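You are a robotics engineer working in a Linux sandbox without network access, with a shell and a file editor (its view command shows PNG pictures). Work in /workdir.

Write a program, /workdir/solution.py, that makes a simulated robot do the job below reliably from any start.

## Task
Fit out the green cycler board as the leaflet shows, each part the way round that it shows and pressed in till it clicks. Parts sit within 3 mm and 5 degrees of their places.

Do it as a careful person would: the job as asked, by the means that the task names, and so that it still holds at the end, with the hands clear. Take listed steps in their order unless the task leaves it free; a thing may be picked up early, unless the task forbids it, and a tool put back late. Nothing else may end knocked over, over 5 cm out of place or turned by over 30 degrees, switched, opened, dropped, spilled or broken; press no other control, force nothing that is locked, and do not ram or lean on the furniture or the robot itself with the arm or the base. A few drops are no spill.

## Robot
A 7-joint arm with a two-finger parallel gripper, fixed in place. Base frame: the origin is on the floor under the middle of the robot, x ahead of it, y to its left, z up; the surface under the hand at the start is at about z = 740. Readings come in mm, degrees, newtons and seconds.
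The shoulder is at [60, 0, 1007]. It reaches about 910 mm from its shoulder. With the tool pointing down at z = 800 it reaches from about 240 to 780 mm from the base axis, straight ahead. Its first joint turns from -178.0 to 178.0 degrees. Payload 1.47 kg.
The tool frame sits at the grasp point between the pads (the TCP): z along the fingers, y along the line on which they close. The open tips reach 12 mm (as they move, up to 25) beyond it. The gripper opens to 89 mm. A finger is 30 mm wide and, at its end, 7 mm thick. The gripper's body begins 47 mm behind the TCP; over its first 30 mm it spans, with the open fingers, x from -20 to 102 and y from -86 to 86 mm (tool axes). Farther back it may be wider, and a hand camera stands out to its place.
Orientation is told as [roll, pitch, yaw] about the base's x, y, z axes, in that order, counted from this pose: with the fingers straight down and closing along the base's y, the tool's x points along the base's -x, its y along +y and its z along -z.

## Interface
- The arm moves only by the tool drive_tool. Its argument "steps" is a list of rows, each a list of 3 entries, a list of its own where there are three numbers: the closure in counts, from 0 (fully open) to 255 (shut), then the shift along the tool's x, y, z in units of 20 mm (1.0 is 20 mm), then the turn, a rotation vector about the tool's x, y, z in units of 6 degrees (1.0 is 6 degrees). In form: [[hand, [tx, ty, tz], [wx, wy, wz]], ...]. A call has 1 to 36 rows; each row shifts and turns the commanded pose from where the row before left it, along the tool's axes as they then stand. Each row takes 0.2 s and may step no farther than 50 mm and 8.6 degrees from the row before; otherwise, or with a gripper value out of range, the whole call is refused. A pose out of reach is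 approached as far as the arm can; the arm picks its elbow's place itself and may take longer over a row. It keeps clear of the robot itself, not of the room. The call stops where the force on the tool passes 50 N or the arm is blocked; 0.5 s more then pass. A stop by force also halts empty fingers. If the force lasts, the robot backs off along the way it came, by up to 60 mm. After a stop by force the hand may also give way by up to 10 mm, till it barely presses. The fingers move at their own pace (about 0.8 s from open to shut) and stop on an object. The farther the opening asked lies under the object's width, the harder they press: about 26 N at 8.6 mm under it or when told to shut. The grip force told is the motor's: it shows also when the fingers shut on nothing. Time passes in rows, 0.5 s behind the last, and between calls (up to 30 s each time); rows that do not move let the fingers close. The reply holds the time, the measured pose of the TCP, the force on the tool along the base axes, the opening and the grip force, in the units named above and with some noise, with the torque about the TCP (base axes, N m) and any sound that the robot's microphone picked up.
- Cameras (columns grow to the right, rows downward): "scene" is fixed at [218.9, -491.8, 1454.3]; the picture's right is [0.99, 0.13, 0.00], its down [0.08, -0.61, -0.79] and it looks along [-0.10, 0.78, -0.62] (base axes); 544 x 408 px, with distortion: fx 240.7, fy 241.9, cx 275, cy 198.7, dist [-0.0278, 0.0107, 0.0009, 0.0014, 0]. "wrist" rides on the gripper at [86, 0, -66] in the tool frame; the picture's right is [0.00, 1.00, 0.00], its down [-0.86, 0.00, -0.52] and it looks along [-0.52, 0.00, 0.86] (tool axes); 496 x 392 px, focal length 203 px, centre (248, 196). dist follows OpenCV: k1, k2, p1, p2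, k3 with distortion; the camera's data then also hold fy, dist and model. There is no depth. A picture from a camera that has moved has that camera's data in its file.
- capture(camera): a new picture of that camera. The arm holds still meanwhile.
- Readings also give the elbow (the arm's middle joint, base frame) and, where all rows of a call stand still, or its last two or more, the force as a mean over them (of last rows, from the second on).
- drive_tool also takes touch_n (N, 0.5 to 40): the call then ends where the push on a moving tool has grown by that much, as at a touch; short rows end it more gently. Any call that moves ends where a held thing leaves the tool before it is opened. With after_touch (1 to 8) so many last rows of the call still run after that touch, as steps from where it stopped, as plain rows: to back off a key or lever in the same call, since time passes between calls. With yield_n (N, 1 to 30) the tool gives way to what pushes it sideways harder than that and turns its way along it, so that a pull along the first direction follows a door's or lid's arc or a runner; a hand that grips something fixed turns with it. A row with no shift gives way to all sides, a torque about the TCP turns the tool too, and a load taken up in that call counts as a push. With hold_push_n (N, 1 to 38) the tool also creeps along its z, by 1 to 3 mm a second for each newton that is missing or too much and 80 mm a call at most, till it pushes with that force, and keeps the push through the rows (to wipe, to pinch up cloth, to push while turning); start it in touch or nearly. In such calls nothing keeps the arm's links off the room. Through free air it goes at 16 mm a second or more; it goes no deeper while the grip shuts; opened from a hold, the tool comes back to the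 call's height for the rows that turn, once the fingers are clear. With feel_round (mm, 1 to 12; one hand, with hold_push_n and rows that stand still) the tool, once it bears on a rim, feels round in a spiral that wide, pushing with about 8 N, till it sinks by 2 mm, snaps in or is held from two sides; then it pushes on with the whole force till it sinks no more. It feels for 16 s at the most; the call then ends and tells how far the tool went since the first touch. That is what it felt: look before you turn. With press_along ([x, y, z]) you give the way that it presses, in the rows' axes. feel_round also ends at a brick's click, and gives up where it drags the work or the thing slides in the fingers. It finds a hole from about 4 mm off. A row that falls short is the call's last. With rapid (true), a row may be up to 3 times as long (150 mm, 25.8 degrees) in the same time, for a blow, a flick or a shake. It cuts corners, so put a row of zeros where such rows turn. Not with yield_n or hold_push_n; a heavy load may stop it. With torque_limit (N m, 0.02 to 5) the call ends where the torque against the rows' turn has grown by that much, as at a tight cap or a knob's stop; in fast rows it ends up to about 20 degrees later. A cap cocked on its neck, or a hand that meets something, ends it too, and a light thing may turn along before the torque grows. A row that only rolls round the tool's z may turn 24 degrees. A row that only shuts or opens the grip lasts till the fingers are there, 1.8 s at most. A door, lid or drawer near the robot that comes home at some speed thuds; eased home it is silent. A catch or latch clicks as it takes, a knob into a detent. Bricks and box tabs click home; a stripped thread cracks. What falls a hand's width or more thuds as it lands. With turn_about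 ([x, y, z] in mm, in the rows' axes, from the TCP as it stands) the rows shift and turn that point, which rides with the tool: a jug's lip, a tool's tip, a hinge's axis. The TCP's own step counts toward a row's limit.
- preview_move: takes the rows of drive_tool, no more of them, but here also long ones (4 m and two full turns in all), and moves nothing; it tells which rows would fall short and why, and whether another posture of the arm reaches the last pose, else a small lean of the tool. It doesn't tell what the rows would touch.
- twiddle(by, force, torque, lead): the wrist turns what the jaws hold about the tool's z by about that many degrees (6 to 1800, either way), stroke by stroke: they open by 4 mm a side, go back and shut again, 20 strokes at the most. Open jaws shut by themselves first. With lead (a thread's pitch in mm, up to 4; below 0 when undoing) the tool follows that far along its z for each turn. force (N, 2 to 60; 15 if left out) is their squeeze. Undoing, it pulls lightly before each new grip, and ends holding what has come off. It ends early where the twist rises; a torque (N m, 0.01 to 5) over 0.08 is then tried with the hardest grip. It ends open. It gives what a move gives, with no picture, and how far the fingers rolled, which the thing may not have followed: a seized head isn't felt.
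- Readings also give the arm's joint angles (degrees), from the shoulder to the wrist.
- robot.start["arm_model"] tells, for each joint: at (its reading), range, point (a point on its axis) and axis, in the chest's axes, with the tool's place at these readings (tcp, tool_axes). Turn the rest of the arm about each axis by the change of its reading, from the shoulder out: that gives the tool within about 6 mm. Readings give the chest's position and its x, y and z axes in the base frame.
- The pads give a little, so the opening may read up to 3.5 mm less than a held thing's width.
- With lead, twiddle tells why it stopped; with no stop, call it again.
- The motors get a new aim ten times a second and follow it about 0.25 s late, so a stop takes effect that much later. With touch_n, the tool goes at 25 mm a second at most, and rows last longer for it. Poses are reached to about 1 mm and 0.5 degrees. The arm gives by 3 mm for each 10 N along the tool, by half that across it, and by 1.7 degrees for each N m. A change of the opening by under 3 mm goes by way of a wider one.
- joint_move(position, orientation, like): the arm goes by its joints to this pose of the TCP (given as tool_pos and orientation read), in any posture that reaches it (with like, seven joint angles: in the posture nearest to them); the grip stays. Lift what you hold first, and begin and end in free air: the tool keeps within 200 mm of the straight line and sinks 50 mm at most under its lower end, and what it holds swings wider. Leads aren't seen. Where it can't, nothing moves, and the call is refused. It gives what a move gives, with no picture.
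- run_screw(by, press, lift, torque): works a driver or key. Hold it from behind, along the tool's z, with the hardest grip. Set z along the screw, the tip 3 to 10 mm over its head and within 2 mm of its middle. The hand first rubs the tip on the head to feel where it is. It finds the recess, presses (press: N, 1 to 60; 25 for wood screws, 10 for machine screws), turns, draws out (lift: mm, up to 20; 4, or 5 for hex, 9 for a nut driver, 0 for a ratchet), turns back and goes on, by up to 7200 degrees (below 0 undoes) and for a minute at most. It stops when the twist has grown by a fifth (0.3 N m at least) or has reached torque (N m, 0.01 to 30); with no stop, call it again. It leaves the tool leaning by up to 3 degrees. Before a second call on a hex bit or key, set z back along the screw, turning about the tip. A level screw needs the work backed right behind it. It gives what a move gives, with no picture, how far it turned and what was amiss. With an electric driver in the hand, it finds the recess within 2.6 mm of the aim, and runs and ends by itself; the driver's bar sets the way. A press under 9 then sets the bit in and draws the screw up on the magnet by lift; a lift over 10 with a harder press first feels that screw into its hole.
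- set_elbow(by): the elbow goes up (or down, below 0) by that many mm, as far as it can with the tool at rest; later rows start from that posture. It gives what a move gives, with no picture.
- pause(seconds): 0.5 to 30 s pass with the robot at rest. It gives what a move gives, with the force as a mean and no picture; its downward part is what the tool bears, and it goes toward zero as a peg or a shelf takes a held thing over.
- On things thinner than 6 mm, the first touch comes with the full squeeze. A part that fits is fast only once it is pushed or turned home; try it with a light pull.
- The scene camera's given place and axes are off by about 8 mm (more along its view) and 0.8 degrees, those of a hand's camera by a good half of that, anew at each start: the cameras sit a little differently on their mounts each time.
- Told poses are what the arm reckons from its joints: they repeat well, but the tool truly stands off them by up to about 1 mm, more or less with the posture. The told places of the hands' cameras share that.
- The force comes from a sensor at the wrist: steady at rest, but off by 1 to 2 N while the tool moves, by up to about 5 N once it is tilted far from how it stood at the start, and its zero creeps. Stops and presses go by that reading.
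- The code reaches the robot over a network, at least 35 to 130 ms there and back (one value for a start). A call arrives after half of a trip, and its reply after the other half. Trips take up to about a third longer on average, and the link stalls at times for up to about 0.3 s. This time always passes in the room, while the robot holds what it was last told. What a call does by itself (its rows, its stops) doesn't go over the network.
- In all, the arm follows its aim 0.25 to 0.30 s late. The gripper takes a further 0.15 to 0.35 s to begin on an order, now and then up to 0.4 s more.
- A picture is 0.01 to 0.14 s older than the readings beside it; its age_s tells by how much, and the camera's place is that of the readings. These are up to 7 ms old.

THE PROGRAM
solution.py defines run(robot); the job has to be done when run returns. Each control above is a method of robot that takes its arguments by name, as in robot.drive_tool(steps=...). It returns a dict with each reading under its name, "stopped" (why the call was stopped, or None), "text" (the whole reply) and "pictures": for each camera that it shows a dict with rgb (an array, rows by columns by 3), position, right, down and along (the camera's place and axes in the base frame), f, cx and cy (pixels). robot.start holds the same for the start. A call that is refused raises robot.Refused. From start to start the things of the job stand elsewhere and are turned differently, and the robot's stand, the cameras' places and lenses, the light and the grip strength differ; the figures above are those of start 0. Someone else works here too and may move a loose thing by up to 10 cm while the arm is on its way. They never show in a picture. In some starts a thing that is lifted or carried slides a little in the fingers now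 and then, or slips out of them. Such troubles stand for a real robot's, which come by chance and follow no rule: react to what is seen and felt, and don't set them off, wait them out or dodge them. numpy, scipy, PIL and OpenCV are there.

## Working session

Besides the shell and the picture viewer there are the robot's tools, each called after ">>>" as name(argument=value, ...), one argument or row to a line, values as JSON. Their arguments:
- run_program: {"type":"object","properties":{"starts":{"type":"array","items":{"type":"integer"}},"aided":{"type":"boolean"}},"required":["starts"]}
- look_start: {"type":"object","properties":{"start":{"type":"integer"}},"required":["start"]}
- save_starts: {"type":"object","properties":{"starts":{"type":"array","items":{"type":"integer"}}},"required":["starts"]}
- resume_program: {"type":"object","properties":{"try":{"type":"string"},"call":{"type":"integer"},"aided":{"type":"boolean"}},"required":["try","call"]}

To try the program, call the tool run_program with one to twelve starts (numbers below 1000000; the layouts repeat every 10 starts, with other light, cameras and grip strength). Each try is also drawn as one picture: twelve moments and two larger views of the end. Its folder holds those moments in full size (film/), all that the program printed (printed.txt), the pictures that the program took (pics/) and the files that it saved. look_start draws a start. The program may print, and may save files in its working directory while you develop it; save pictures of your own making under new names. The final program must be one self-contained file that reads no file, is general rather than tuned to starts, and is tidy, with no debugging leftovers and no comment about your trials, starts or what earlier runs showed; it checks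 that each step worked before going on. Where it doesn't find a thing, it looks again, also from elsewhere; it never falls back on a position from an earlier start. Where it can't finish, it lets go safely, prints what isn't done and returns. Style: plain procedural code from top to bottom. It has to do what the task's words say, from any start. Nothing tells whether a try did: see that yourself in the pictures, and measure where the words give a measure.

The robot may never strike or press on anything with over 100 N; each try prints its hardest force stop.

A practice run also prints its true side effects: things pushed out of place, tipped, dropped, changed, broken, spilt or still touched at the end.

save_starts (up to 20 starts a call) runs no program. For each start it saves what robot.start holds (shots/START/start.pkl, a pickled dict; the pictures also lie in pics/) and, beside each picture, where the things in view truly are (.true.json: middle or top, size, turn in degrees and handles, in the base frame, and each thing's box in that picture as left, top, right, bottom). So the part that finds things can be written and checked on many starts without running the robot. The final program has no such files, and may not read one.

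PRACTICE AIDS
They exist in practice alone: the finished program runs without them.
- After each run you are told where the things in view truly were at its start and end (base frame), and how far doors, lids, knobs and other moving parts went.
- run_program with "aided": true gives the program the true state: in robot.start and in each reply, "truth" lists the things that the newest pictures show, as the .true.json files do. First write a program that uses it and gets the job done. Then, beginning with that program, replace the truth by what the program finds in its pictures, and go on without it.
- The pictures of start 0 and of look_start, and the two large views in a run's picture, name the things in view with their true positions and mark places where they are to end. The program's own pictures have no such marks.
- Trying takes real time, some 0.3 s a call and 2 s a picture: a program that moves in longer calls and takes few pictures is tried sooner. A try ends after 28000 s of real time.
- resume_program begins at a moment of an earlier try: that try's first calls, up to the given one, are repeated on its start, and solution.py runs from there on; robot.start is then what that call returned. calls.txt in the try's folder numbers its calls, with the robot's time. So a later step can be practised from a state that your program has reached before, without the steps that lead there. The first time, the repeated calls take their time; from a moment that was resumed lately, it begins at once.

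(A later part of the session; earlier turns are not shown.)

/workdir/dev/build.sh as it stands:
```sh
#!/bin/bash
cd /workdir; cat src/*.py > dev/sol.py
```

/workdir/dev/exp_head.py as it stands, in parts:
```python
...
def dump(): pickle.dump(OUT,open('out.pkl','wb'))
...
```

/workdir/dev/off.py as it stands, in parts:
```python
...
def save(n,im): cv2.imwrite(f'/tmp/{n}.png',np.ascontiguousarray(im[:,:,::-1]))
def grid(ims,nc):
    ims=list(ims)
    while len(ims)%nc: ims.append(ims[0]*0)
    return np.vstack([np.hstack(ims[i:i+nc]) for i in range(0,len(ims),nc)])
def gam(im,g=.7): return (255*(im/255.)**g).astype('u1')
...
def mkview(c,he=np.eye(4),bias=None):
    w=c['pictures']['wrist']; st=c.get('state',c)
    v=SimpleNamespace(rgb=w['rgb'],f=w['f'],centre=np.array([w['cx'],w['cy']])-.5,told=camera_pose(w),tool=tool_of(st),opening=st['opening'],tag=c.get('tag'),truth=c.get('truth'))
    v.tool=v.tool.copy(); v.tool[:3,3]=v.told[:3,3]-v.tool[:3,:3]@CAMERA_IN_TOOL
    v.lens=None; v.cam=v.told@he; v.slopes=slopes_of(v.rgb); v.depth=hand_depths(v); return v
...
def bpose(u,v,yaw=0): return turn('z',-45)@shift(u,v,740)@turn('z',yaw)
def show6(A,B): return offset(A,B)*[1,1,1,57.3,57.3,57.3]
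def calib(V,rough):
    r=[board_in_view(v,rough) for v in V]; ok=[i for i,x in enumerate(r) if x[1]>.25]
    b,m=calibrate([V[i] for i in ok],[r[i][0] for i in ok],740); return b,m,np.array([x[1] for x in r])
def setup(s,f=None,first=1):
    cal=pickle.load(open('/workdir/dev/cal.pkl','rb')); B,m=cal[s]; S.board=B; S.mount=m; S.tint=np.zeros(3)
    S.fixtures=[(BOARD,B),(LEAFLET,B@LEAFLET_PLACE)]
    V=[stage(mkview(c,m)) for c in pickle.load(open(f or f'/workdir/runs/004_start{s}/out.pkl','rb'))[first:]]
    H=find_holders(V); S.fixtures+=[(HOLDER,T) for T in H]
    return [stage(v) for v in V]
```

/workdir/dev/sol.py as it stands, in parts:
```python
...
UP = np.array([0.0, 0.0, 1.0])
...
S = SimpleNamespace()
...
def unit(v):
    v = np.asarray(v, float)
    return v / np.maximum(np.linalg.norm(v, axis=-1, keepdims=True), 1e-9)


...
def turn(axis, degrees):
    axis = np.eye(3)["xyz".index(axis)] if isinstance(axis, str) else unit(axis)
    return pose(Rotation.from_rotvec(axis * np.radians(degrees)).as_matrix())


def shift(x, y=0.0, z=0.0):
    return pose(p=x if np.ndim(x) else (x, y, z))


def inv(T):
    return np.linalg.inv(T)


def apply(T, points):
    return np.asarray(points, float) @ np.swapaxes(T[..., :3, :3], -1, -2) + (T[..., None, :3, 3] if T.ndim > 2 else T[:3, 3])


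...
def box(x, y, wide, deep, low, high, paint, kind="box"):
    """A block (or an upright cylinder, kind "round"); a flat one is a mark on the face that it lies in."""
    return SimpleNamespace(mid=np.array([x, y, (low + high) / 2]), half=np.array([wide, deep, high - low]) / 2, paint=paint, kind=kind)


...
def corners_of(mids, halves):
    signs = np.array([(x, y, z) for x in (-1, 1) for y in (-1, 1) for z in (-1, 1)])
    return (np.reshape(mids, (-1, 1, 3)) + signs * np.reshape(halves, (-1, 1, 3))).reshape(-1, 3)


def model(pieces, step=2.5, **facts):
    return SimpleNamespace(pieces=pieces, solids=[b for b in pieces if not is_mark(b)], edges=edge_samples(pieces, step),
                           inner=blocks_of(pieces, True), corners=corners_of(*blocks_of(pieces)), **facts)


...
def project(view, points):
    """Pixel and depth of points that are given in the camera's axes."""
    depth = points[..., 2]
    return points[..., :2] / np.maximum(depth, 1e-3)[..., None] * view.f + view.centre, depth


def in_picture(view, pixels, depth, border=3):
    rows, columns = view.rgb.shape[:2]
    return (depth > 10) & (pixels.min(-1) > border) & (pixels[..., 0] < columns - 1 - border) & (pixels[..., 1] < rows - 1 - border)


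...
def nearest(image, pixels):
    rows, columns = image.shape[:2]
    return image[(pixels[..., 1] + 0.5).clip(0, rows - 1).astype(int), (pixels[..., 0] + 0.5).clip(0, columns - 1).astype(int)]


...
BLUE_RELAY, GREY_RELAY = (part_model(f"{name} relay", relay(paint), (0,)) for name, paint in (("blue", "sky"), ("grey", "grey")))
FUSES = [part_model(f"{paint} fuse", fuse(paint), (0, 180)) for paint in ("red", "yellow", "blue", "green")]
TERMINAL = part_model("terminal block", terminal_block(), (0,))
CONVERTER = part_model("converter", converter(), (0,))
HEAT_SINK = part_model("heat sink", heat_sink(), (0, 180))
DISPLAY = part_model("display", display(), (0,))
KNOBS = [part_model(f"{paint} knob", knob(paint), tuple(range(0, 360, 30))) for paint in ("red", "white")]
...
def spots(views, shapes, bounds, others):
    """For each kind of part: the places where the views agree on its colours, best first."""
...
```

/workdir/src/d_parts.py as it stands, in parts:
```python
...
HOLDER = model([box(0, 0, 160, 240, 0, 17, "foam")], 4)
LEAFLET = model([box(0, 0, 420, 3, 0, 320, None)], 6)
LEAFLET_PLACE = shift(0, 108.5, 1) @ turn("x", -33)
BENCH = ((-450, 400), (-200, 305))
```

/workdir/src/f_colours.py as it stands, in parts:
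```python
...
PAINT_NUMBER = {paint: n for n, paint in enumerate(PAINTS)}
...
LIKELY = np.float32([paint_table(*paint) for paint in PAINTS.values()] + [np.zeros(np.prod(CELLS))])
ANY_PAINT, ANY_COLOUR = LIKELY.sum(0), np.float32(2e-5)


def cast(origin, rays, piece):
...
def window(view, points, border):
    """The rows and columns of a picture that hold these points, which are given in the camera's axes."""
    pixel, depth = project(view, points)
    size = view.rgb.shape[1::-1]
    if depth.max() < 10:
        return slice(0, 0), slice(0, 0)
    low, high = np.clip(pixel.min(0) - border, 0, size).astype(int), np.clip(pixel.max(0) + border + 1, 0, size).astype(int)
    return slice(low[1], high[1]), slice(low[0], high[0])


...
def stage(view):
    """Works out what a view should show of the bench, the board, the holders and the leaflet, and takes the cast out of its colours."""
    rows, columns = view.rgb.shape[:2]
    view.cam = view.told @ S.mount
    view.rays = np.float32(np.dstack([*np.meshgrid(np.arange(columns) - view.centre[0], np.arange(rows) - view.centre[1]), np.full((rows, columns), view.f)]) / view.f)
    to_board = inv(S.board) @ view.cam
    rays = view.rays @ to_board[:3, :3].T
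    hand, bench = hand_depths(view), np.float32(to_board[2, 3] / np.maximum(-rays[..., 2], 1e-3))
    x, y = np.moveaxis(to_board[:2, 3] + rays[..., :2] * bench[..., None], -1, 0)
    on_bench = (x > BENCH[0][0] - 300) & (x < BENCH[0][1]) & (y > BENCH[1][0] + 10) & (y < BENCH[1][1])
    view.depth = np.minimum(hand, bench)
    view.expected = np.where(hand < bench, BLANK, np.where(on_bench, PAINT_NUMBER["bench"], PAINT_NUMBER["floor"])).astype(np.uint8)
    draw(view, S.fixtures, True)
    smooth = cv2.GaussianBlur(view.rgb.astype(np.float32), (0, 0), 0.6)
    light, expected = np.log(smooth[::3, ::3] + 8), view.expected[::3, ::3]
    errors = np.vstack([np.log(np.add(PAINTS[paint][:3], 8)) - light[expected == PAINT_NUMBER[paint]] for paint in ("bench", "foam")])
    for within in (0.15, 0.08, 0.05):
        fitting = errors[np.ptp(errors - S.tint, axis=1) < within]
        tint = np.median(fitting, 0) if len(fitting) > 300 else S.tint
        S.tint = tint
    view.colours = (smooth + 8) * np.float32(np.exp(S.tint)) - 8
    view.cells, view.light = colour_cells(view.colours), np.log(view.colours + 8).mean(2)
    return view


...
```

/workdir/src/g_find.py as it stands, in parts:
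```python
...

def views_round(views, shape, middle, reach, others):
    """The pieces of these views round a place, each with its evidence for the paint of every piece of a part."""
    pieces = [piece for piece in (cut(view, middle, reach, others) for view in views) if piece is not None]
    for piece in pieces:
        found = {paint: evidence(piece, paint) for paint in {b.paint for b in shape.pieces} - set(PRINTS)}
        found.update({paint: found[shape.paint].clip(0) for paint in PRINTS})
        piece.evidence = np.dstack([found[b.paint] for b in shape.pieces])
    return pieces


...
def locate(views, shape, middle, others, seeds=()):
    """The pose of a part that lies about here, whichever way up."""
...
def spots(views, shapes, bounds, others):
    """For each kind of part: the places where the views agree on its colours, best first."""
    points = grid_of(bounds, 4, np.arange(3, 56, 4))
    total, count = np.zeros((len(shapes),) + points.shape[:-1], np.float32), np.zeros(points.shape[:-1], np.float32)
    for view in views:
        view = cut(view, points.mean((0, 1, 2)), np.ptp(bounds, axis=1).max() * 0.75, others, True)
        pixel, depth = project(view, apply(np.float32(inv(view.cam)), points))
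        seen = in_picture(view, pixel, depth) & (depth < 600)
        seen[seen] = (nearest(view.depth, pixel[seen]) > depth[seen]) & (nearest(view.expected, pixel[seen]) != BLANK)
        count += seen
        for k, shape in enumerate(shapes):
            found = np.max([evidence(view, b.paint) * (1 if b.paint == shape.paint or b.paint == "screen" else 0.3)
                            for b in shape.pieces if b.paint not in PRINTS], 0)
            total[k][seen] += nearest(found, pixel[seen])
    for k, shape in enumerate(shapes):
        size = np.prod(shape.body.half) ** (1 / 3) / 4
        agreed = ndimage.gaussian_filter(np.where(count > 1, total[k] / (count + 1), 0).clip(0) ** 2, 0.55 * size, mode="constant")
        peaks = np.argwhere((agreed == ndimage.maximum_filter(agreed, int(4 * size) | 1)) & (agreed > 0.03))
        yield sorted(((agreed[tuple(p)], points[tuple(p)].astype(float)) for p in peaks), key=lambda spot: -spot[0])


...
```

>>> run_program(
  starts=[30,31,32,33,34,35,36,37,38,39],
  aided=true,
)

```text
start 30: the program ran to its end; ended at 104 s after 60 calls; force stops 0; side effects: none; picture: runs/015_start30/film.png
truly, at the start (base frame, mm): blue relay middle [356.0, 183.0, 758.0], turned -150.0 degrees; red fuse middle [298.0, 560.0, 744.0], turned 23.0 degrees; terminal block middle [413.0, 34.0, 753.0], turned -2.0 degrees; grey relay middle [234.0, 299.0, 758.0], turned 116.0 degrees; yellow fuse middle [429.0, 125.0, 747.0], turned -2.0 degrees; terminal block middle [702.0, 127.0, 751.0], turned -126.0 degrees; grey relay middle [269.0, 182.0, 758.0], turned 54.0 degrees; blue fuse middle [343.0, 646.0, 744.0], turned 179.0 degrees; terminal block middle [772.0, 214.0, 753.0], turned 15.0 degrees; blue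 relay middle [363.0, 563.0, 758.0], turned 97.0 degrees; green fuse middle [78.0, 477.0, 744.0], turned -49.0 degrees; terminal block middle [259.0, 251.0, 753.0], turned 84.0 degrees; converter module middle [623.0, 112.0, 760.0], turned -48.0 degrees; display module middle [371.0, 89.0, 750.0], turned 111.0 degrees; red knob middle [387.0, 237.0, 764.0], turned 146.0 degrees; white knob middle [399.0, 321.0, 764.0], turned -23.0 degrees
truly, at the end (base frame, mm): blue relay middle [356.0, 183.0, 758.0], turned -150.0 degrees; red fuse middle [298.0, 560.0, 744.0], turned 23.0 degrees; terminal block middle [413.0, 34.0, 753.0], turned -2.0 degrees; grey relay middle [234.0, 299.0, 758.0], turned 116.0 degrees; yellow fuse middle [429.0, 125.0, 747.0], turned -2.0 degrees; terminal block middle [702.0, 127.0, 751.0], turned -126.0 degrees; grey relay middle [269.0, 182.0, 758.0], turned 54.0 degrees; blue fuse middle [343.0, 646.0, 744.0], turned 179.0 degrees; blue relay middle [363.0, 563.0, 758.0], turned 97.0 degrees; green fuse middle [78.0, 477.0, 744.0], turned -49.0 degrees; terminal block middle [259.0, 251.0, 753.0], turned 84.0 degrees; converter module middle [623.0, 112.0, 760.0], turned -48.0 degrees; display module middle [371.0, 89.0, 750.0], turned 111.0 degrees; red knob middle [387.0, 237.0, 764.0], turned 146.0 degrees; white knob middle [399.0, 321.0, 764.0], turned -23.0 degrees; heat sink middle [541.0, 136.0, 751.0], turned 46.0 degrees

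start 31: the program ran to its end; ended at 98 s after 60 calls; force stops 0; side effects: none; picture: runs/015_start31/film.png
truly, at the start (base frame, mm): blue relay middle [334.0, 633.0, 758.0], turned 33.0 degrees; red fuse middle [397.0, 209.0, 744.0], turned -90.0 degrees; terminal block middle [775.0, 19.0, 753.0], turned -172.0 degrees; grey relay middle [145.0, 472.0, 758.0], turned -175.0 degrees; yellow fuse middle [377.0, 254.0, 748.0], turned -26.0 degrees; terminal block middle [369.0, 157.0, 753.0], turned -145.0 degrees; grey relay middle [325.0, 197.0, 758.0], turned 172.0 degrees; blue fuse middle [377.0, 395.0, 748.0], turned -168.0 degrees; terminal block middle [431.0, 139.0, 753.0], turned -72.0 degrees; blue relay middle [279.0, 271.0, 758.0], turned 164.0 degrees; green fuse middle [384.0, 544.0, 744.0], turned -112.0 degrees; terminal block middle [493.0, 94.0, 753.0], turned -147.0 degrees; converter module middle [781.0, 95.0, 760.0], turned -131.0 degrees; display module middle [508.0, 16.0, 750.0], turned -59.0 degrees; red knob middle [698.0, -6.0, 765.0], turned -10.0 degrees; white knob middle [665.0, -25.0, 765.0], turned -27.0 degrees
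truly, at the end (base frame, mm): blue relay middle [334.0, 633.0, 758.0], turned 33.0 degrees; red fuse middle [397.0, 209.0, 744.0], turned -90.0 degrees; terminal block middle [775.0, 19.0, 753.0], turned -172.0 degrees; grey relay middle [145.0, 472.0, 758.0], turned -175.0 degrees; yellow fuse middle [377.0, 254.0, 748.0], turned -26.0 degrees; terminal block middle [369.0, 157.0, 753.0], turned -145.0 degrees; grey relay middle [325.0, 197.0, 758.0], turned 172.0 degrees; blue fuse middle [377.0, 395.0, 748.0], turned -168.0 degrees; terminal block middle [431.0, 139.0, 753.0], turned -72.0 degrees; blue relay middle [279.0, 271.0, 758.0], turned 164.0 degrees; terminal block middle [493.0, 94.0, 753.0], turned -147.0 degrees; converter module middle [781.0, 95.0, 760.0], turned -131.0 degrees; display module middle [508.0, 16.0, 750.0], turned -59.0 degrees; red knob middle [698.0, -6.0, 765.0], turned -10.0 degrees; white knob middle [665.0, -25.0, 765.0], turned -27.0 degrees; heat sink middle [809.0, 202.0, 751.0], turned 104.0 degrees

start 32: the program ran to its end; ended at 98 s after 60 calls; force stops 0; side effects: none; picture: runs/015_start32/film.png
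truly, at the start (base frame, mm): blue relay middle [430.0, 118.0, 758.0], turned -175.0 degrees; red fuse middle [216.0, 311.0, 744.0], turned -93.0 degrees; terminal block middle [514.0, 40.0, 753.0], turned 15.0 degrees; grey relay middle [299.0, 251.0, 758.0], turned -131.0 degrees; yellow fuse middle [169.0, 339.0, 744.0], turned -37.0 degrees; terminal block middle [484.0, 70.0, 753.0], turned -7.0 degrees; grey relay middle [337.0, 362.0, 758.0], turned 130.0 degrees; blue fuse middle [387.0, 584.0, 744.0], turned 129.0 degrees; terminal block middle [718.0, -35.0, 753.0], turned -82.0 degrees; blue relay middle [153.0, 479.0, 758.0], turned 89.0 degrees; green fuse middle [122.0, 413.0, 744.0], turned 142.0 degrees; terminal block middle [382.0, 225.0, 753.0], turned 136.0 degrees; converter module middle [699.0, 144.0, 760.0], turned -45.0 degrees; display module middle [606.0, 147.0, 752.0], turned 52.0 degrees; red knob middle [533.0, 175.0, 764.0], turned -107.0 degrees; white knob middle [499.0, 276.0, 764.0], turned -49.0 degrees
truly, at the end (base frame, mm): blue relay middle [430.0, 118.0, 758.0], turned -175.0 degrees; red fuse middle [216.0, 311.0, 744.0], turned -93.0 degrees; terminal block middle [514.0, 40.0, 753.0], turned 15.0 degrees; grey relay middle [299.0, 251.0, 758.0], turned -131.0 degrees; yellow fuse middle [169.0, 339.0, 744.0], turned -37.0 degrees; terminal block middle [484.0, 70.0, 753.0], turned -7.0 degrees; grey relay middle [337.0, 362.0, 758.0], turned 130.0 degrees; terminal block middle [718.0, -35.0, 753.0], turned -82.0 degrees; blue relay middle [153.0, 479.0, 758.0], turned 89.0 degrees; green fuse middle [122.0, 413.0, 744.0], turned 142.0 degrees; terminal block middle [382.0, 225.0, 753.0], turned 136.0 degrees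; converter module middle [699.0, 144.0, 760.0], turned -45.0 degrees; display module middle [606.0, 147.0, 752.0], turned 52.0 degrees; red knob middle [533.0, 175.0, 764.0], turned -107.0 degrees; heat sink middle [813.0, 179.0, 751.0], turned -25.0 degrees; white jumper lead middle [108.0, 516.0, 743.0]

start 33: the program ran to its end; ended at 96 s after 60 calls; force stops 0; side effects: none; picture: runs/015_start33/film.png
truly, at the start (base frame, mm): blue relay middle [375.0, 102.0, 758.0], turned 56.0 degrees; red fuse middle [491.0, 11.0, 744.0], turned 126.0 degrees; terminal block middle [812.0, -152.0, 753.0], turned -60.0 degrees; grey relay middle [455.0, 446.0, 758.0], turned -4.0 degrees; yellow fuse middle [324.0, 128.0, 744.0], turned 139.0 degrees; terminal block middle [531.0, -34.0, 753.0], turned -20.0 degrees; grey relay middle [221.0, 229.0, 758.0], turned 134.0 degrees; blue fuse middle [386.0, 206.0, 747.0], turned -24.0 degrees; terminal block middle [598.0, -133.0, 753.0], turned 30.0 degrees; blue relay middle [263.0, 190.0, 758.0], turned -151.0 degrees; green fuse middle [431.0, 56.0, 744.0], turned 109.0 degrees; terminal block middle [728.0, 40.0, 748.0], turned -127.0 degrees; converter module middle [769.0, 3.0, 760.0], turned -45.0 degrees; display module middle [916.0, 63.0, 750.0], turned 143.0 degrees; red knob middle [568.0, -73.0, 748.0], turned -167.0 degrees; white knob middle [631.0, -172.0, 748.0], turned 58.0 degrees
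truly, at the end (base frame, mm): blue relay middle [375.0, 102.0, 758.0], turned 56.0 degrees; red fuse middle [491.0, 11.0, 744.0], turned 126.0 degrees; terminal block middle [812.0, -152.0, 753.0], turned -60.0 degrees; grey relay middle [455.0, 446.0, 758.0], turned -4.0 degrees; yellow fuse middle [324.0, 128.0, 744.0], turned 139.0 degrees; terminal block middle [531.0, -34.0, 753.0], turned -20.0 degrees; grey relay middle [221.0, 229.0, 758.0], turned 134.0 degrees; blue fuse middle [386.0, 206.0, 747.0], turned -24.0 degrees; terminal block middle [598.0, -133.0, 753.0], turned 30.0 degrees; blue relay middle [263.0, 190.0, 758.0], turned -151.0 degrees; green fuse middle [431.0, 56.0, 744.0], turned 109.0 degrees; terminal block middle [728.0, 40.0, 748.0], turned -127.0 degrees; converter module middle [769.0, 3.0, 760.0], turned -45.0 degrees; display module middle [916.0, 63.0, 750.0], turned 143.0 degrees; red knob middle [568.0, -73.0, 748.0], turned -167.0 degrees; white knob middle [631.0, -172.0, 748.0], turned 58.0 degrees

start 34: the program ran to its end; ended at 99 s after 60 calls; force stops 0; side effects: none; picture: runs/015_start34/film.png
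truly, at the start (base frame, mm): blue relay middle [84.0, 486.0, 758.0], turned -132.0 degrees; red fuse middle [421.0, 104.0, 744.0], turned 123.0 degrees; terminal block middle [463.0, 68.0, 753.0], turned -94.0 degrees; grey relay middle [226.0, 564.0, 758.0], turned 173.0 degrees; yellow fuse middle [267.0, 286.0, 744.0], turned -83.0 degrees; terminal block middle [586.0, 112.0, 753.0], turned -159.0 degrees; grey relay middle [314.0, 210.0, 758.0], turned 41.0 degrees; blue fuse middle [256.0, 215.0, 744.0], turned -149.0 degrees; terminal block middle [620.0, 145.0, 751.0], turned 153.0 degrees; blue relay middle [378.0, 612.0, 758.0], turned -142.0 degrees; green fuse middle [303.0, 336.0, 746.0], turned -135.0 degrees; terminal block middle [364.0, 157.0, 753.0], turned -20.0 degrees; converter module middle [810.0, 195.0, 750.0], turned 42.0 degrees; display module middle [634.0, -117.0, 749.0], turned 50.0 degrees; red knob middle [597.0, 65.0, 765.0], turned -120.0 degrees; white knob middle [469.0, 238.0, 764.0], turned -113.0 degrees
truly, at the end (base frame, mm): blue relay middle [84.0, 486.0, 758.0], turned -132.0 degrees; red fuse middle [421.0, 104.0, 744.0], turned 123.0 degrees; terminal block middle [463.0, 68.0, 753.0], turned -94.0 degrees; grey relay middle [226.0, 564.0, 758.0], turned 173.0 degrees; yellow fuse middle [267.0, 286.0, 744.0], turned -83.0 degrees; terminal block middle [586.0, 112.0, 753.0], turned -159.0 degrees; grey relay middle [314.0, 210.0, 758.0], turned 41.0 degrees; blue fuse middle [256.0, 215.0, 744.0], turned -149.0 degrees; terminal block middle [620.0, 145.0, 751.0], turned 153.0 degrees; blue relay middle [378.0, 612.0, 758.0], turned -142.0 degrees; green fuse middle [303.0, 336.0, 746.0], turned -135.0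 degrees; terminal block middle [364.0, 157.0, 753.0], turned -20.0 degrees; converter module middle [810.0, 195.0, 750.0], turned 42.0 degrees; display module middle [634.0, -117.0, 749.0], turned 50.0 degrees; red knob middle [597.0, 65.0, 765.0], turned -120.0 degrees; heat sink middle [730.0, 115.0, 754.0], turned 135.0 degrees

start 35: the program ran to its end; ended at 97 s after 60 calls; force stops 0; side effects: none; picture: runs/015_start35/film.png
truly, at the start (base frame, mm): blue relay middle [328.0, 582.0, 758.0], turned 107.0 degrees; red fuse middle [439.0, 599.0, 744.0], turned 153.0 degrees; terminal block middle [482.0, 106.0, 751.0], turned -133.0 degrees; grey relay middle [332.0, 246.0, 758.0], turned 126.0 degrees; yellow fuse middle [442.0, 518.0, 744.0], turned 81.0 degrees; terminal block middle [843.0, 6.0, 753.0], turned 29.0 degrees; grey relay middle [172.0, 414.0, 758.0], turned -1.0 degrees; blue fuse middle [180.0, 346.0, 744.0], turned -37.0 degrees; terminal block middle [758.0, -77.0, 753.0], turned -114.0 degrees; blue relay middle [319.0, 452.0, 766.0], turned 135.0 degrees; green fuse middle [507.0, 624.0, 744.0], turned 151.0 degrees; terminal block middle [644.0, -101.0, 753.0], turned 86.0 degrees; converter module middle [643.0, 91.0, 753.0], turned -139.0 degrees; display module middle [550.0, 58.0, 750.0], turned 132.0 degrees; red knob middle [694.0, 148.0, 748.0], turned 129.0 degrees; white knob middle [528.0, 7.0, 748.0], turned -159.0 degrees
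truly, at the end (base frame, mm): blue relay middle [328.0, 582.0, 758.0], turned 107.0 degrees; terminal block middle [482.0, 106.0, 751.0], turned -133.0 degrees; grey relay middle [332.0, 246.0, 758.0], turned 126.0 degrees; terminal block middle [843.0, 6.0, 753.0], turned 29.0 degrees; grey relay middle [172.0, 414.0, 758.0], turned -1.0 degrees; blue fuse middle [180.0, 346.0, 744.0], turned -37.0 degrees; terminal block middle [758.0, -77.0, 753.0], turned -114.0 degrees; blue relay middle [319.0, 452.0, 766.0], turned 135.0 degrees; terminal block middle [644.0, -101.0, 753.0], turned 86.0 degrees; converter module middle [643.0, 91.0, 753.0], turned -139.0 degrees; display module middle [550.0, 58.0, 750.0], turned 132.0 degrees; red knob middle [694.0, 148.0, 748.0], turned 129.0 degrees; white knob middle [528.0, 7.0, 748.0], turned -159.0 degrees; heat sink middle [852.0, 143.0, 751.0], turned 11.0 degrees; white jumper lead middle [143.0, 480.0, 743.0]; white plug middle [228.0, 529.0, 746.0], turned -45.0 degrees

start 36: the program ran to its end; ended at 97 s after 60 calls; force stops 0; side effects: none; picture: runs/015_start36/film.png
truly, at the start (base frame, mm): blue relay middle [373.0, 524.0, 758.0], turned -137.0 degrees; red fuse middle [165.0, 308.0, 744.0], turned -67.0 degrees; terminal block middle [728.0, -177.0, 753.0], turned 47.0 degrees; grey relay middle [450.0, 490.0, 758.0], turned -34.0 degrees; yellow fuse middle [181.0, 363.0, 744.0], turned -111.0 degrees; terminal block middle [549.0, -28.0, 753.0], turned 34.0 degrees; grey relay middle [368.0, 145.0, 753.0], turned -161.0 degrees; blue fuse middle [245.0, 221.0, 744.0], turned 69.0 degrees; terminal block middle [465.0, 65.0, 753.0], turned -113.0 degrees; blue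 relay middle [324.0, 499.0, 758.0], turned 18.0 degrees; green fuse middle [332.0, 157.0, 744.0], turned 161.0 degrees; terminal block middle [717.0, 91.0, 753.0], turned -122.0 degrees; converter module middle [835.0, -52.0, 753.0], turned -133.0 degrees; display module middle [716.0, -40.0, 760.0], turned -45.0 degrees; red knob middle [875.0, -6.0, 748.0], turned 16.0 degrees; white knob middle [449.0, 12.0, 748.0], turned -39.0 degrees
truly, at the end (base frame, mm): blue relay middle [373.0, 524.0, 758.0], turned -137.0 degrees; red fuse middle [165.0, 308.0, 744.0], turned -67.0 degrees; terminal block middle [728.0, -177.0, 753.0], turned 47.0 degrees; grey relay middle [450.0, 490.0, 758.0], turned -34.0 degrees; yellow fuse middle [181.0, 363.0, 744.0], turned -111.0 degrees; terminal block middle [549.0, -28.0, 753.0], turned 34.0 degrees; grey relay middle [368.0, 145.0, 753.0], turned -161.0 degrees; blue fuse middle [245.0, 221.0, 744.0], turned 69.0 degrees; terminal block middle [465.0, 65.0, 753.0], turned -113.0 degrees; blue relay middle [324.0, 499.0, 758.0], turned 18.0 degrees; green fuse middle [332.0, 157.0, 744.0], turned 161.0 degrees; terminal block middle [717.0, 91.0, 753.0], turned -122.0 degrees; converter module middle [835.0, -52.0, 753.0], turned -133.0 degrees; display module middle [716.0, -40.0, 760.0], turned -45.0 degrees; red knob middle [875.0, -6.0, 748.0], turned 16.0 degrees; white knob middle [449.0, 12.0, 748.0], turned -39.0 degrees

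start 37: the program ran to its end; ended at 100 s after 60 calls; force stops 0; side effects: none; picture: runs/015_start37/film.png
truly, at the start (base frame, mm): blue relay middle [359.0, 387.0, 756.0], turned 44.0 degrees; red fuse middle [68.0, 385.0, 744.0], turned -43.0 degrees; terminal block middle [591.0, 113.0, 755.0], turned 134.0 degrees; grey relay middle [110.0, 354.0, 758.0], turned -42.0 degrees; yellow fuse middle [271.0, 215.0, 744.0], turned -33.0 degrees; terminal block middle [359.0, 152.0, 751.0], turned -94.0 degrees; grey relay middle [461.0, 608.0, 758.0], turned 143.0 degrees; blue fuse middle [310.0, 244.0, 747.0], turned 34.0 degrees; terminal block middle [757.0, 123.0, 753.0], turned -135.0 degrees; blue relay middle [128.0, 459.0, 758.0], turned 147.0 degrees; green fuse middle [137.0, 319.0, 744.0], turned 52.0 degrees; terminal block middle [462.0, -13.0, 753.0], turned 28.0 degrees; converter module middle [443.0, 64.0, 750.0], turned -21.0 degrees; display module middle [800.0, 148.0, 750.0], turned -26.0 degrees; red knob middle [528.0, -13.0, 765.0], turned -144.0 degrees; white knob middle [761.0, 49.0, 765.0], turned 160.0 degrees
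truly, at the end (base frame, mm): blue relay middle [359.0, 387.0, 756.0], turned 44.0 degrees; red fuse middle [68.0, 385.0, 744.0], turned -43.0 degrees; terminal block middle [591.0, 113.0, 755.0], turned 134.0 degrees; grey relay middle [110.0, 354.0, 758.0], turned -42.0 degrees; yellow fuse middle [271.0, 215.0, 744.0], turned -33.0 degrees; terminal block middle [359.0, 152.0, 751.0], turned -94.0 degrees; grey relay middle [461.0, 608.0, 758.0], turned 143.0 degrees; blue fuse middle [310.0, 244.0, 747.0], turned 34.0 degrees; terminal block middle [757.0, 123.0, 753.0], turned -135.0 degrees; blue relay middle [128.0, 459.0, 758.0], turned 147.0 degrees; green fuse middle [137.0, 319.0, 744.0], turned 52.0 degrees; terminal block middle [462.0, -13.0, 753.0], turned 28.0 degrees; converter module middle [443.0, 64.0, 750.0], turned -21.0 degrees; display module middle [800.0, 148.0, 750.0], turned -26.0 degrees; red knob middle [528.0, -13.0, 765.0], turned -144.0 degrees; white knob middle [761.0, 49.0, 765.0], turned 160.0 degrees

start 38: the program ran to its end; ended at 98 s after 60 calls; force stops 0; side effects: none; picture: runs/015_start38/film.png
truly, at the start (base frame, mm): blue relay middle [412.0, 619.0, 758.0], turned 93.0 degrees; red fuse middle [330.0, 271.0, 744.0], turned 174.0 degrees; terminal block middle [894.0, 145.0, 753.0], turned 88.0 degrees; grey relay middle [414.0, 445.0, 758.0], turned -131.0 degrees; yellow fuse middle [353.0, 219.0, 744.0], turned -52.0 degrees; terminal block middle [565.0, -48.0, 753.0], turned 59.0 degrees; grey relay middle [370.0, 400.0, 758.0], turned -125.0 degrees; blue fuse middle [190.0, 328.0, 744.0], turned 48.0 degrees; terminal block middle [780.0, 24.0, 753.0], turned -126.0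 degrees; blue relay middle [194.0, 507.0, 758.0], turned 18.0 degrees; green fuse middle [96.0, 504.0, 744.0], turned -138.0 degrees; terminal block middle [624.0, -104.0, 753.0], turned 86.0 degrees; converter module middle [519.0, 86.0, 750.0], turned -139.0 degrees; display module middle [777.0, 152.0, 755.0], turned 31.0 degrees; white knob middle [450.0, 66.0, 748.0], turned 81.0 degrees; heat sink middle [758.0, 85.0, 761.0], turned -45.0 degrees
truly, at the end (base frame, mm): blue relay middle [412.0, 619.0, 758.0], turned 93.0 degrees; red fuse middle [330.0, 271.0, 744.0], turned 174.0 degrees; terminal block middle [894.0, 145.0, 753.0], turned 88.0 degrees; grey relay middle [414.0, 445.0, 758.0], turned -131.0 degrees; yellow fuse middle [353.0, 219.0, 744.0], turned -52.0 degrees; terminal block middle [565.0, -48.0, 753.0], turned 59.0 degrees; grey relay middle [370.0, 400.0, 758.0], turned -125.0 degrees; blue fuse middle [190.0, 328.0, 744.0], turned 48.0 degrees; terminal block middle [780.0, 24.0, 753.0], turned -126.0 degrees; blue relay middle [194.0, 507.0, 758.0], turned 18.0 degrees; green fuse middle [96.0, 504.0, 744.0], turned -138.0 degrees; terminal block middle [624.0, -104.0, 753.0], turned 86.0 degrees; converter module middle [519.0, 86.0, 750.0], turned -139.0 degrees; display module middle [777.0, 152.0, 755.0], turned 31.0 degrees; white knob middle [450.0, 66.0, 748.0], turned 81.0 degrees; heat sink middle [758.0, 85.0, 761.0], turned -45.0 degrees

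start 39: the program ran to its end; ended at 101 s after 60 calls; force stops 0; side effects: none; picture: runs/015_start39/film.png
truly, at the start (base frame, mm): blue relay middle [375.0, 136.0, 753.0], turned 117.0 degrees; red fuse middle [336.0, 367.0, 745.0], turned 44.0 degrees; terminal block middle [616.0, -147.0, 753.0], turned 27.0 degrees; grey relay middle [294.0, 614.0, 758.0], turned 84.0 degrees; yellow fuse middle [254.0, 248.0, 744.0], turned 147.0 degrees; terminal block middle [307.0, 194.0, 753.0], turned -69.0 degrees; grey relay middle [214.0, 558.0, 758.0], turned -24.0 degrees; blue fuse middle [134.0, 323.0, 744.0], turned 15.0 degrees; terminal block middle [658.0, -108.0, 748.0], turned 27.0 degrees; blue relay middle [100.0, 446.0, 755.0], turned 132.0 degrees; green fuse middle [429.0, 563.0, 744.0], turned -156.0 degrees; terminal block middle [821.0, 171.0, 753.0], turned 32.0 degrees; converter module middle [442.0, 105.0, 754.0], turned -115.0 degrees; display module middle [517.0, 59.0, 754.0], turned -175.0 degrees; red knob middle [499.0, 138.0, 764.0], turned 42.0 degrees; white knob middle [577.0, 91.0, 750.0], turned 56.0 degrees
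truly, at the end (base frame, mm): blue relay middle [375.0, 136.0, 753.0], turned 117.0 degrees; red fuse middle [336.0, 367.0, 745.0], turned 44.0 degrees; terminal block middle [616.0, -147.0, 753.0], turned 27.0 degrees; grey relay middle [294.0, 614.0, 758.0], turned 84.0 degrees; yellow fuse middle [254.0, 248.0, 744.0], turned 147.0 degrees; terminal block middle [307.0, 194.0, 753.0], turned -69.0 degrees; grey relay middle [214.0, 558.0, 758.0], turned -24.0 degrees; blue fuse middle [134.0, 323.0, 744.0], turned 15.0 degrees; terminal block middle [658.0, -108.0, 748.0], turned 27.0 degrees; blue relay middle [100.0, 446.0, 755.0], turned 132.0 degrees; terminal block middle [821.0, 171.0, 753.0], turned 32.0 degrees; converter module middle [442.0, 105.0, 754.0], turned -115.0 degrees; display module middle [517.0, 59.0, 754.0], turned -175.0 degrees; red knob middle [499.0, 138.0, 764.0], turned 42.0 degrees; white knob middle [577.0, 91.0, 750.0], turned 56.0 degrees; heat sink middle [734.0, 129.0, 756.0], turned -159.0 degrees
```

```bash
cd /workdir; grep -c refused runs/015*/log.txt | tr '\n' ' '; cat > /tmp/t.py <<'E'
import sys; sys.path.insert(0,'dev')
from off import *
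BC={0:(106,490),1:(157,541),2:(156,541),3:(310,490),4:(156,490),5:(207,540),6:(258,490),7:(157,490),8:(157,541),9:(157,490)}
cal=pickle.load(open('dev/cal.pkl','rb')); tr={}
for s in range(30,40):
    C=pickle.load(open(f'runs/015_start{s}/out.pkl','rb'))
    t=time.time()
    V=[mkview(c) for c in C if c['tag']=='cal']
    B,m,q=calib(V,bpose(*BC[s%10])@shift(6,-8))
    cal[s]=(B,m)
    T={}
    for c in C:
        for e in c['truth']: T[(e['name'],tuple(np.round(np.array(e['centre'])/3)))]=e
    tr[s%10]=list(T.values())
    print(s,show6(bpose(*BC[s%10]),B)[[0,1,2,5]],show6(np.eye(4),m),q,round(time.time()-t,1),len(T))
pickle.dump(cal,open('dev/cal.pkl','wb')); pickle.dump(tr,open('dev/truth.pkl','wb'))
print(sorted({e['name'] for L in tr for e in tr[L]}))
for L in (0,4,7):
  for e in tr[L]:
    if not any(k in e['name'] for k in ('fuse','relay','knob','terminal','module','sink')): print(L,e['name'],apply(inv(cal[30+L][0]),e['centre']).round(),e.get('size'),end='; ')
E
python /tmp/t.py
```

```text
runs/015_start30/log.txt:0 runs/015_start31/log.txt:0 runs/015_start32/log.txt:0 runs/015_start33/log.txt:0 runs/015_start34/log.txt:0 runs/015_start35/log.txt:0 runs/015_start36/log.txt:0 runs/015_start37/log.txt:0 runs/015_start38/log.txt:0 runs/015_start39/log.txt:0 30 [ 2.4  -0.01 -0.02  0.04] [ 1.41  1.89 -5.76 -0.48 -0.55  0.17] [0.73 0.78 0.76 0.72 0.71] 5.6 17
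31 [ 1.79 -0.79  0.02 -0.12] [-0.6  -3.04 -5.66  0.12  0.16  0.25] [0.76 0.84 0.8  0.75 0.78] 5.5 17
32 [ 0.16 -0.71  0.01  0.27] [-0.9   4.81  3.01  0.03 -0.12 -0.12] [0.73 0.81 0.82 0.76 0.78] 5.6 19
33 [-3.84 -0.95 -0.    0.02] [ 0.05  1.67 -2.25 -0.07 -0.58 -0.08] [0.7  0.8  0.77 0.72 0.72] 5.5 16
34 [ 0.32 -0.95  0.02 -0.03] [-3.02 -4.15 -4.76 -0.06  0.23 -0.26] [0.66 0.66 0.64 0.64 0.63] 5.2 17
35 [-0.22  0.36 -0.01 -0.08] [ 0.19  1.9  -6.79  0.17 -0.03  0.2 ] [0.74 0.82 0.77 0.74 0.77] 5.1 23
36 [-1.36 -0.14 -0.02 -0.08] [ 1.58 -5.8  -0.69 -0.44  0.26 -0.01] [0.69 0.72 0.7  0.7  0.68] 5.2 16
37 [-0.29 -0.92 -0.    0.03] [ 0.76  4.29 -1.43 -0.04 -0.75  0.18] [0.71 0.81 0.79 0.73 0.76] 4.8 16
38 [ 1.08 -1.15  0.01  0.1 ] [-2.27 -0.8  -1.03 -0.36 -0.06 -0.16] [0.64 0.67 0.65 0.65 0.62] 4.8 17
39 [ 0.69 -0.75 -0.    0.03] [ 0.71 -0.03  3.12  0.01  0.4   0.04] [0.73 0.76 0.74 0.72 0.7 ] 4.8 17
['blue fuse', 'blue relay', 'converter module', 'cycler board leaflet', 'display module', 'folded t-shirt', 'green fuse', 'grey relay', 'heat sink', 'module holder', 'red fuse', 'red knob', 'relay holder', 'terminal block', 'white jumper lead', 'white knob', 'white plug', 'yellow fuse']
```

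```bash
cd /workdir; cat >> dev/off.py <<'E'
KINDS=[BLUE_RELAY,GREY_RELAY,*FUSES,TERMINAL,CONVERTER,HEAT_SINK,DISPLAY,*KNOBS]
TR=pickle.load(open('/workdir/dev/truth.pkl','rb'))
def truths(s,shape): return [e for e in TR[s%10] if e['name'].startswith(shape.name)]
def setup30(s): return setup(s,f'/workdir/runs/015_start{s}/out.pkl')
def bbox_mid(shape,T): c=shape.corners; return apply(T,(c.min(0)+c.max(0))/2)
E
cat > /tmp/t.py <<'E'
import sys; sys.path.insert(0,'dev')
from off import *
for s in range(30,40):
    t=time.time(); V=setup30(s); t1=time.time()
    R=list(spots(V,KINDS,((-480,420),(-200,300)),[])); t2=time.time()
    print(s,'%.1f %.1f'%(t1-t,t2-t1),end=' ')
    for sh,r in zip(KINDS,R):
        o=[]
        for e in truths(s,sh):
            d=[np.linalg.norm(p-e['centre']) for _,p in r]; k=int(np.argmin(d))
            o.append(f'{k}'+('' if d[k]<10 else f'!{d[k]:.0f}'))
        print(sh.name[0]+sh.name.split()[1][0] if ' ' in sh.name else sh.name[:2],','.join(o),end='|')
    print()
E
python /tmp/t.py
```

```text
30 1.9 4.0 br 1!15,0|gr 1,0|rf 1|yf 0|bf 0|gf 0!13|tb 3,0,1!11,2!10|co 3!12|hs 0|di 2|rk 0|wk 3|
31 1.7 4.0 br 1!17,0|gr 2,0|rf 1|yf 0|bf 1|gf 0|tb 3!11,1,0,2!10|co 3!16|hs 0!11|di 2!12|rk 0|wk 17!10|
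32 1.7 4.4 br 0!14,1!14|gr 0,4|rf 1|yf 0|bf 1|gf 0|tb 1!11,2!10,3!15,0|co 4!14|hs 0!12|di 4|rk 0|wk 4|
33 1.8 4.1 br 0!13,1!14|gr 0,2!13|rf 1!11|yf 0|bf 1|gf 0!13|tb 2!10,0,1!10,3|co 0!13|hs |di 2|rk 0|wk 26!12|
34 1.6 4.2 br 0,1!13|gr 1,0|rf 1!10|yf 0|bf 2|gf 0|tb 2!11,3!11,1,0|co 1|hs 0|di 3!16|rk 0|wk 5|
35 1.6 4.0 br 1!13,0!13|gr 0,1|rf 1|yf 0|bf 1|gf 0!11|tb 0,1!10,3!15,2|co 2|hs 0|di 0|rk 0|wk 8|
36 1.6 3.7 br 0!11,1!17|gr 0,1|rf 1|yf 0!11|bf 2|gf 0!12|tb 3!10,1,0,2!10|co 8!23|hs |di 4!12|rk 0|wk 11|
37 1.5 4.0 br 0,1|gr 1,2!14|rf 1|yf 0|bf 3|gf 0!11|tb 0,1,2!11,3|co 3|hs |di 3|rk 0|wk 10|
38 1.8 4.2 br 0!14,1!17|gr 2!14,1|rf 1|yf 0|bf 1!12|gf 0!10|tb 0,1,3!14,2|co 2!12|hs 0!10|di 4!10|rk 0|wk 7|
39 1.8 4.3 br 0!11,1|gr 1!11,0!10|rf 1|yf 0|bf 2|gf 0!12|tb 3,0,2,1|co 5|hs 0|di 3|rk 0|wk 8|
```

```bash
cd /workdir; cat > /tmp/t.py <<'E'
import sys; sys.path.insert(0,'dev')
from off import *
s=33
V=setup30(s)
R=list(spots(V,KINDS,((-480,420),(-200,300)),[]))
for k in (1,7,9,11): print(KINDS[k].name,[(round(float(a),2),apply(inv(S.board),p).round().astype(int).tolist()) for a,p in R[k][:12]])
save('a',grid([gam(V[i].rgb) for i in (0,7,9,11,17,18)],3))
E
python /tmp/t.py
```

```text
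grey relay [(0.67, [-300, 144, 27]), (0.6, [232, 56, 31]), (0.56, [-312, -172, 31]), (0.53, [380, 284, 39]), (0.43, [376, -156, 43]), (0.39, [-412, 284, 43]), (0.37, [408, 192, 39]), (0.36, [-464, 252, 19]), (0.27, [-236, 284, 43]), (0.24, [408, 108, 23]), (0.24, [408, 40, 39]), (0.23, [408, 0, 23])]
converter [(0.67, [228, 56, 31]), (0.62, [196, 188, 23]), (0.62, [-200, 220, 23]), (0.6, [-300, 144, 27]), (0.56, [-312, -172, 27]), (0.54, [400, 280, 27]), (0.5, [-464, 248, 19]), (0.42, [408, 184, 31]), (0.41, [376, -160, 39]), (0.4, [284, 288, 43]), (0.36, [-404, 284, 43]), (0.35, [-456, 60, 19])]
display [(0.59, [-460, 128, 23]), (0.55, [152, 280, 31]), (0.49, [296, 200, 19]), (0.48, [-144, 280, 23]), (0.42, [-176, 196, 39]), (0.29, [404, 184, 11]), (0.27, [400, 232, 11]), (0.27, [196, 144, 11]), (0.21, [-304, 148, 11]), (0.17, [-452, 288, 31]), (0.16, [-312, -164, 19]), (0.14, [404, 60, 15])]
white knob [(0.76, [232, 56, 31]), (0.64, [196, 188, 19]), (0.63, [-200, 252, 15]), (0.6, [404, 284, 23]), (0.57, [-204, 172, 15]), (0.56, [-228, 280, 47]), (0.56, [376, 284, 43]), (0.55, [-468, 248, 15]), (0.52, [324, 288, 47]), (0.48, [408, 184, 39]), (0.45, [412, 120, 15]), (0.44, [376, -160, 43])]
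```

View /tmp/a.png

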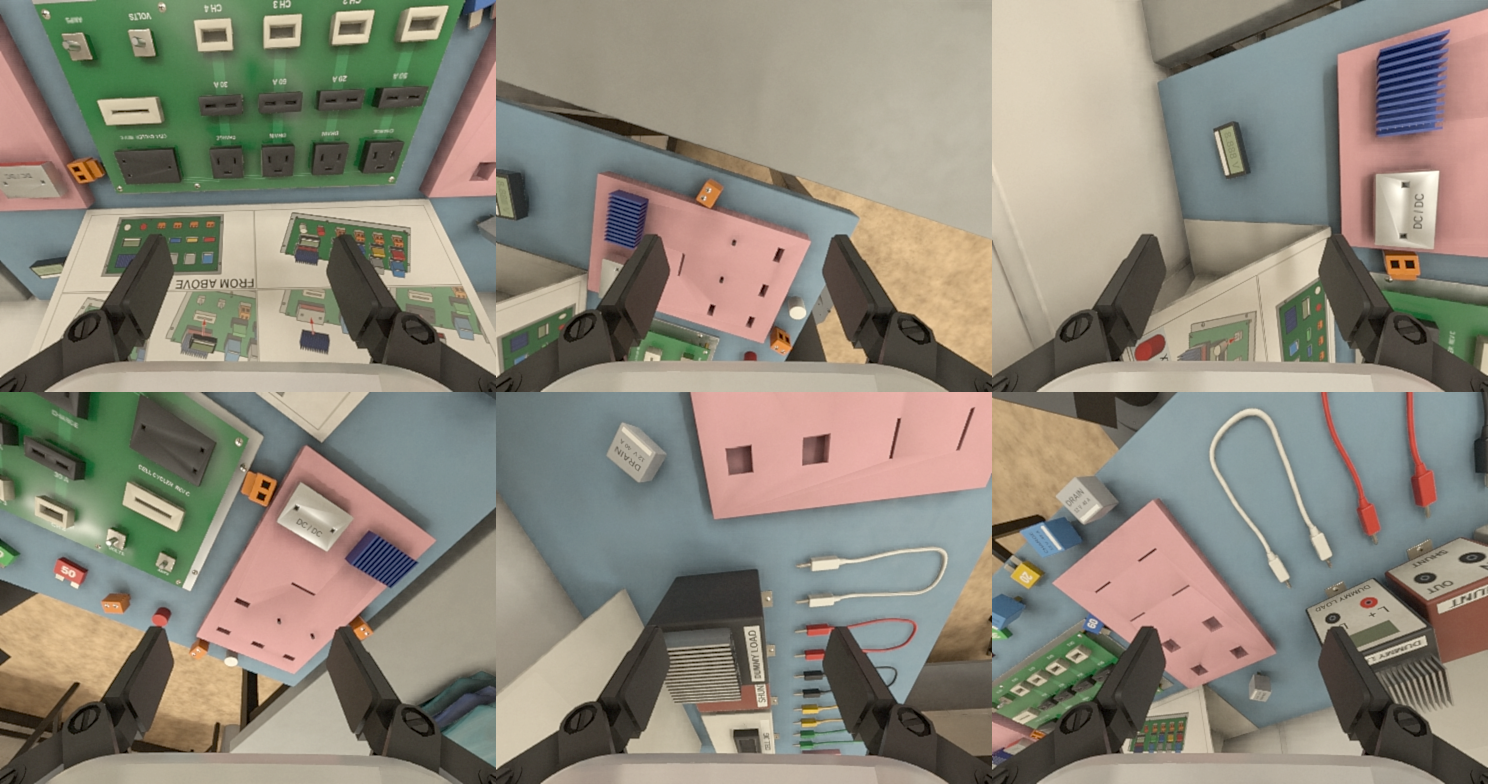

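```bash
cd /workdir; python - <<'E'
import re
p='src/d_parts.py'; s=open(p).read()
s=s.replace('''LEAFLET = model([box(0, 0, 420, 3, 0, 320, None)], 6)
LEAFLET_PLACE = shift(0, 108.5, 1) @ turn("x", -33)
BENCH = ((-450, 400), (-200, 305))''','''BACKDROP = [(model([box(0, 75, 422, 153, 0, 320, None)], 99), shift(0, 108.5, 1) @ turn("x", -33)),
            (model([box(0, 50, 1300, 100, 0, 480, None)], 99), shift(0, 298))]
BENCH = ((-520, 396), (-190, 298))''')
open(p,'w').write(s)
p='src/f_colours.py'; s=open(p).read()
s=s.replace('''ANY_PAINT, ANY_COLOUR = LIKELY.sum(0), np.float32(2e-5)
''','''ANY_PAINT, ANY_COLOUR = LIKELY.sum(0), np.float32(2e-5)
LIKELY[PAINT_NUMBER["floor"]] = np.mean([LIKELY[PAINT_NUMBER[paint]] for paint in ("floor", "steel", "black", "bench")], 0)
''')
s=s.replace("(y > BENCH[1][0] + 10)","(y > BENCH[1][0])")
s=s.replace('''    pixel, depth = project(view, points)
    size = view.rgb.shape[1::-1]
    if depth.max() < 10:
        return slice(0, 0), slice(0, 0)
''','''    pixel, depth = project(view, points)
    size = view.rgb.shape[1::-1]
    if depth.min() < 1:
        return (slice(0, None if depth.max() > 10 else 0),) * 2
''')
open(p,'w').write(s)
p='src/g_find.py'; s=open(p).read()
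s=s.replace('''        agreed = ndimage.gaussian_filter(np.where(count > 1, total[k] / (count + 1), 0).clip(0) ** 2, 0.55 * size, mode="constant")
''','''        agreed = np.where(count > 1, total[k] / (count + 1), 0).clip(0) ** 2
        agreed = (ndimage.gaussian_filter(agreed, 0.55 * size, mode="constant") * np.linspace(1.1, 0.7, len(points))[:, None, None]
                  - 1.5 * ndimage.gaussian_filter(agreed.mean(0), 2.2 * size))
''')
s=s.replace('''def views_round(''','''def best_views(views, middle, count):
    """The few views that show a place from nearest and from the most different sides."""
    worth, ways = [], [unit(view.cam[:3, 3] - middle) for view in views]
    for view in views:
        pixel, depth = project(view, apply(inv(view.cam), corners_of(middle + 5 * UP, (8, 8, 3))))
        seen = in_picture(view, pixel, depth) & (nearest(view.depth, pixel) > depth - 8)
        worth.append(seen.mean() ** 2 / np.linalg.norm(view.cam[:3, 3] - middle) ** 1.5)
    chosen = []
    while len(chosen) < count and max(worth, default=0) > 1e-5:
        chosen.append(int(np.argmax(worth)))
        worth = [w * (n != chosen[-1]) * min(1, 0.4 + np.linalg.norm(way - ways[chosen[-1]])) for n, (w, way) in enumerate(zip(worth, ways))]
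    return [views[n] for n in chosen]


def views_round(''')
open(p,'w').write(s)
p='dev/off.py'; s=open(p).read()
s=s.replace("(LEAFLET,B@LEAFLET_PLACE)]","*[(sh,B@T) for sh,T in BACKDROP]]")
s+='''
def err(shape,T,e):
    tilt=np.degrees(np.arccos(np.clip(T[2,2],-1,1))); yaw=np.degrees(np.arctan2(T[1,0],T[0,0]))
    per=1e-3 if shape.round else 360/len(shape.fits)
    return np.linalg.norm(bbox_mid(shape,T)-e['centre']),tilt-e['tilt'],(yaw-e['yaw']+per/2)%per-per/2
'''
open(p,'w').write(s)
E
dev/build.sh; cat > /tmp/t.py <<'E'
import sys; sys.path.insert(0,'dev')
from off import *
for s in map(int,sys.argv[1:]):
    V=setup30(s)
    R=list(spots(V,KINDS,BENCH,[]))
    for sh,r in zip(KINDS,R):
        for e in truths(s,sh):
            d=[np.linalg.norm(p-e['centre']) for _,p in r]; k=int(np.argmin(d)); t=time.time()
            f=locate(best_views(V,r[k][1],5),sh,r[k][1],[])
            print(s,sh.name[:10].ljust(10),k,'%2.0f'%d[k],'err %4.1f %4.0f %4.0f'%err(sh,f.pose,e),'t%3d'%e['tilt'],'c%.2f e%.2f l%.2f'%(f.colour,f.edges,f.lead),'%.1fs'%(time.time()-t))
E
(OMP_NUM_THREADS=1 python /tmp/t.py 33 > /tmp/o1 & OMP_NUM_THREADS=1 python /tmp/t.py 39 >/tmp/o2; wait); cat /tmp/o1 /tmp/o2
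```

```text
33 blue relay 0  6 err  0.9    0    0 t  0 c0.85 e0.70 l0.42 0.5s
33 blue relay 1 11 err  1.4    1   -0 t  0 c0.70 e0.69 l0.34 0.5s
33 grey relay 0  5 err  1.0    1   -1 t  0 c1.05 e0.75 l0.34 0.5s
33 grey relay 2 10 err  1.5    1    0 t  0 c0.81 e0.69 l0.24 0.5s
33 red fuse   1 11 err  1.5   -1    0 t 90 c0.71 e0.69 l0.34 0.5s
33 yellow fus 0  5 err  1.8   -0    1 t 90 c0.44 e0.65 l0.14 0.5s
33 blue fuse  0  5 err  1.2    1   -0 t 87 c0.62 e0.68 l0.51 0.5s
33 green fuse 0 10 err  1.2    0    0 t 90 c0.74 e0.74 l0.65 0.5s
33 terminal b 2 11 err  1.1    1    0 t  0 c0.62 e0.69 l0.24 0.5s
33 terminal b 0  6 err  1.1    0   -1 t  0 c0.71 e0.65 l0.16 0.5s
33 terminal b 1 10 err  1.4    1    0 t  0 c0.74 e0.70 l0.24 0.5s
33 terminal b 3  5 err  1.8    2   -1 t 90 c0.67 e0.66 l0.24 0.5s
33 converter  1 14 err  1.0    1    0 t  0 c0.98 e0.70 l0.12 0.4s
33 display    0  5 err  1.8    1    0 t  0 c1.27 e0.66 l0.42 0.5s
33 red knob   0  8 err  1.9    4    0 t  0 c0.42 e0.67 l0.13 0.3s
33 white knob 5 13 err  1.2    1    0 t  0 c0.90 e0.92 l0.38 0.3s
39 blue relay 0  9 err  1.2    1 -107 t 90 c0.49 e0.67 l0.09 0.5s
39 blue relay 1 10 err  1.4    0   -1 t 82 c0.52 e0.68 l0.15 0.5s
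39 grey relay 1  7 err  0.9    1   -0 t  0 c0.89 e0.73 l0.25 0.5s
39 grey relay 2  6 err  1.0    1    1 t  0 c0.93 e0.73 l0.27 0.5s
39 red fuse   2 12 err  1.2    1    0 t 77 c0.62 e0.62 l0.19 0.5s
39 yellow fus 0  7 err  1.5    0   -1 t 90 c0.59 e0.62 l0.18 0.5s
39 blue fuse  0  9 err  1.2    1   -0 t 90 c0.61 e0.72 l0.61 0.4s
39 green fuse 0 10 err  1.0    1   -0 t 90 c0.74 e0.73 l0.27 0.5s
39 terminal b 3  6 err  1.4    2   -0 t  0 c0.41 e0.63 l0.05 0.5s
39 terminal b 0  4 err  1.6    1   -1 t  0 c0.75 e0.67 l0.18 0.5s
39 terminal b 2  7 err  1.6    0   -0 t 90 c0.58 e0.64 l0.22 0.5s
39 terminal b 1  3 err  0.9    3    2 t  0 c0.78 e0.61 l0.14 0.5s
39 converter  0 10 err  0.7   -0    0 t 11 c0.73 e0.64 l0.09 0.6s
39 heat sink  0 10 err  1.7    2   -0 t 14 c0.38 e0.46 l0.13 0.5s
39 display    0  6 err  1.7   -2   -0 t 39 c0.96 e0.59 l0.28 0.5s
39 red knob   0  8 err  3.3   18   -0 t  0 c0.17 e0.46 l0.04 0.3s
39 white knob 0  2 err  1.0    1   -0 t 90 c0.70 e0.73 l0.01 0.3s
```

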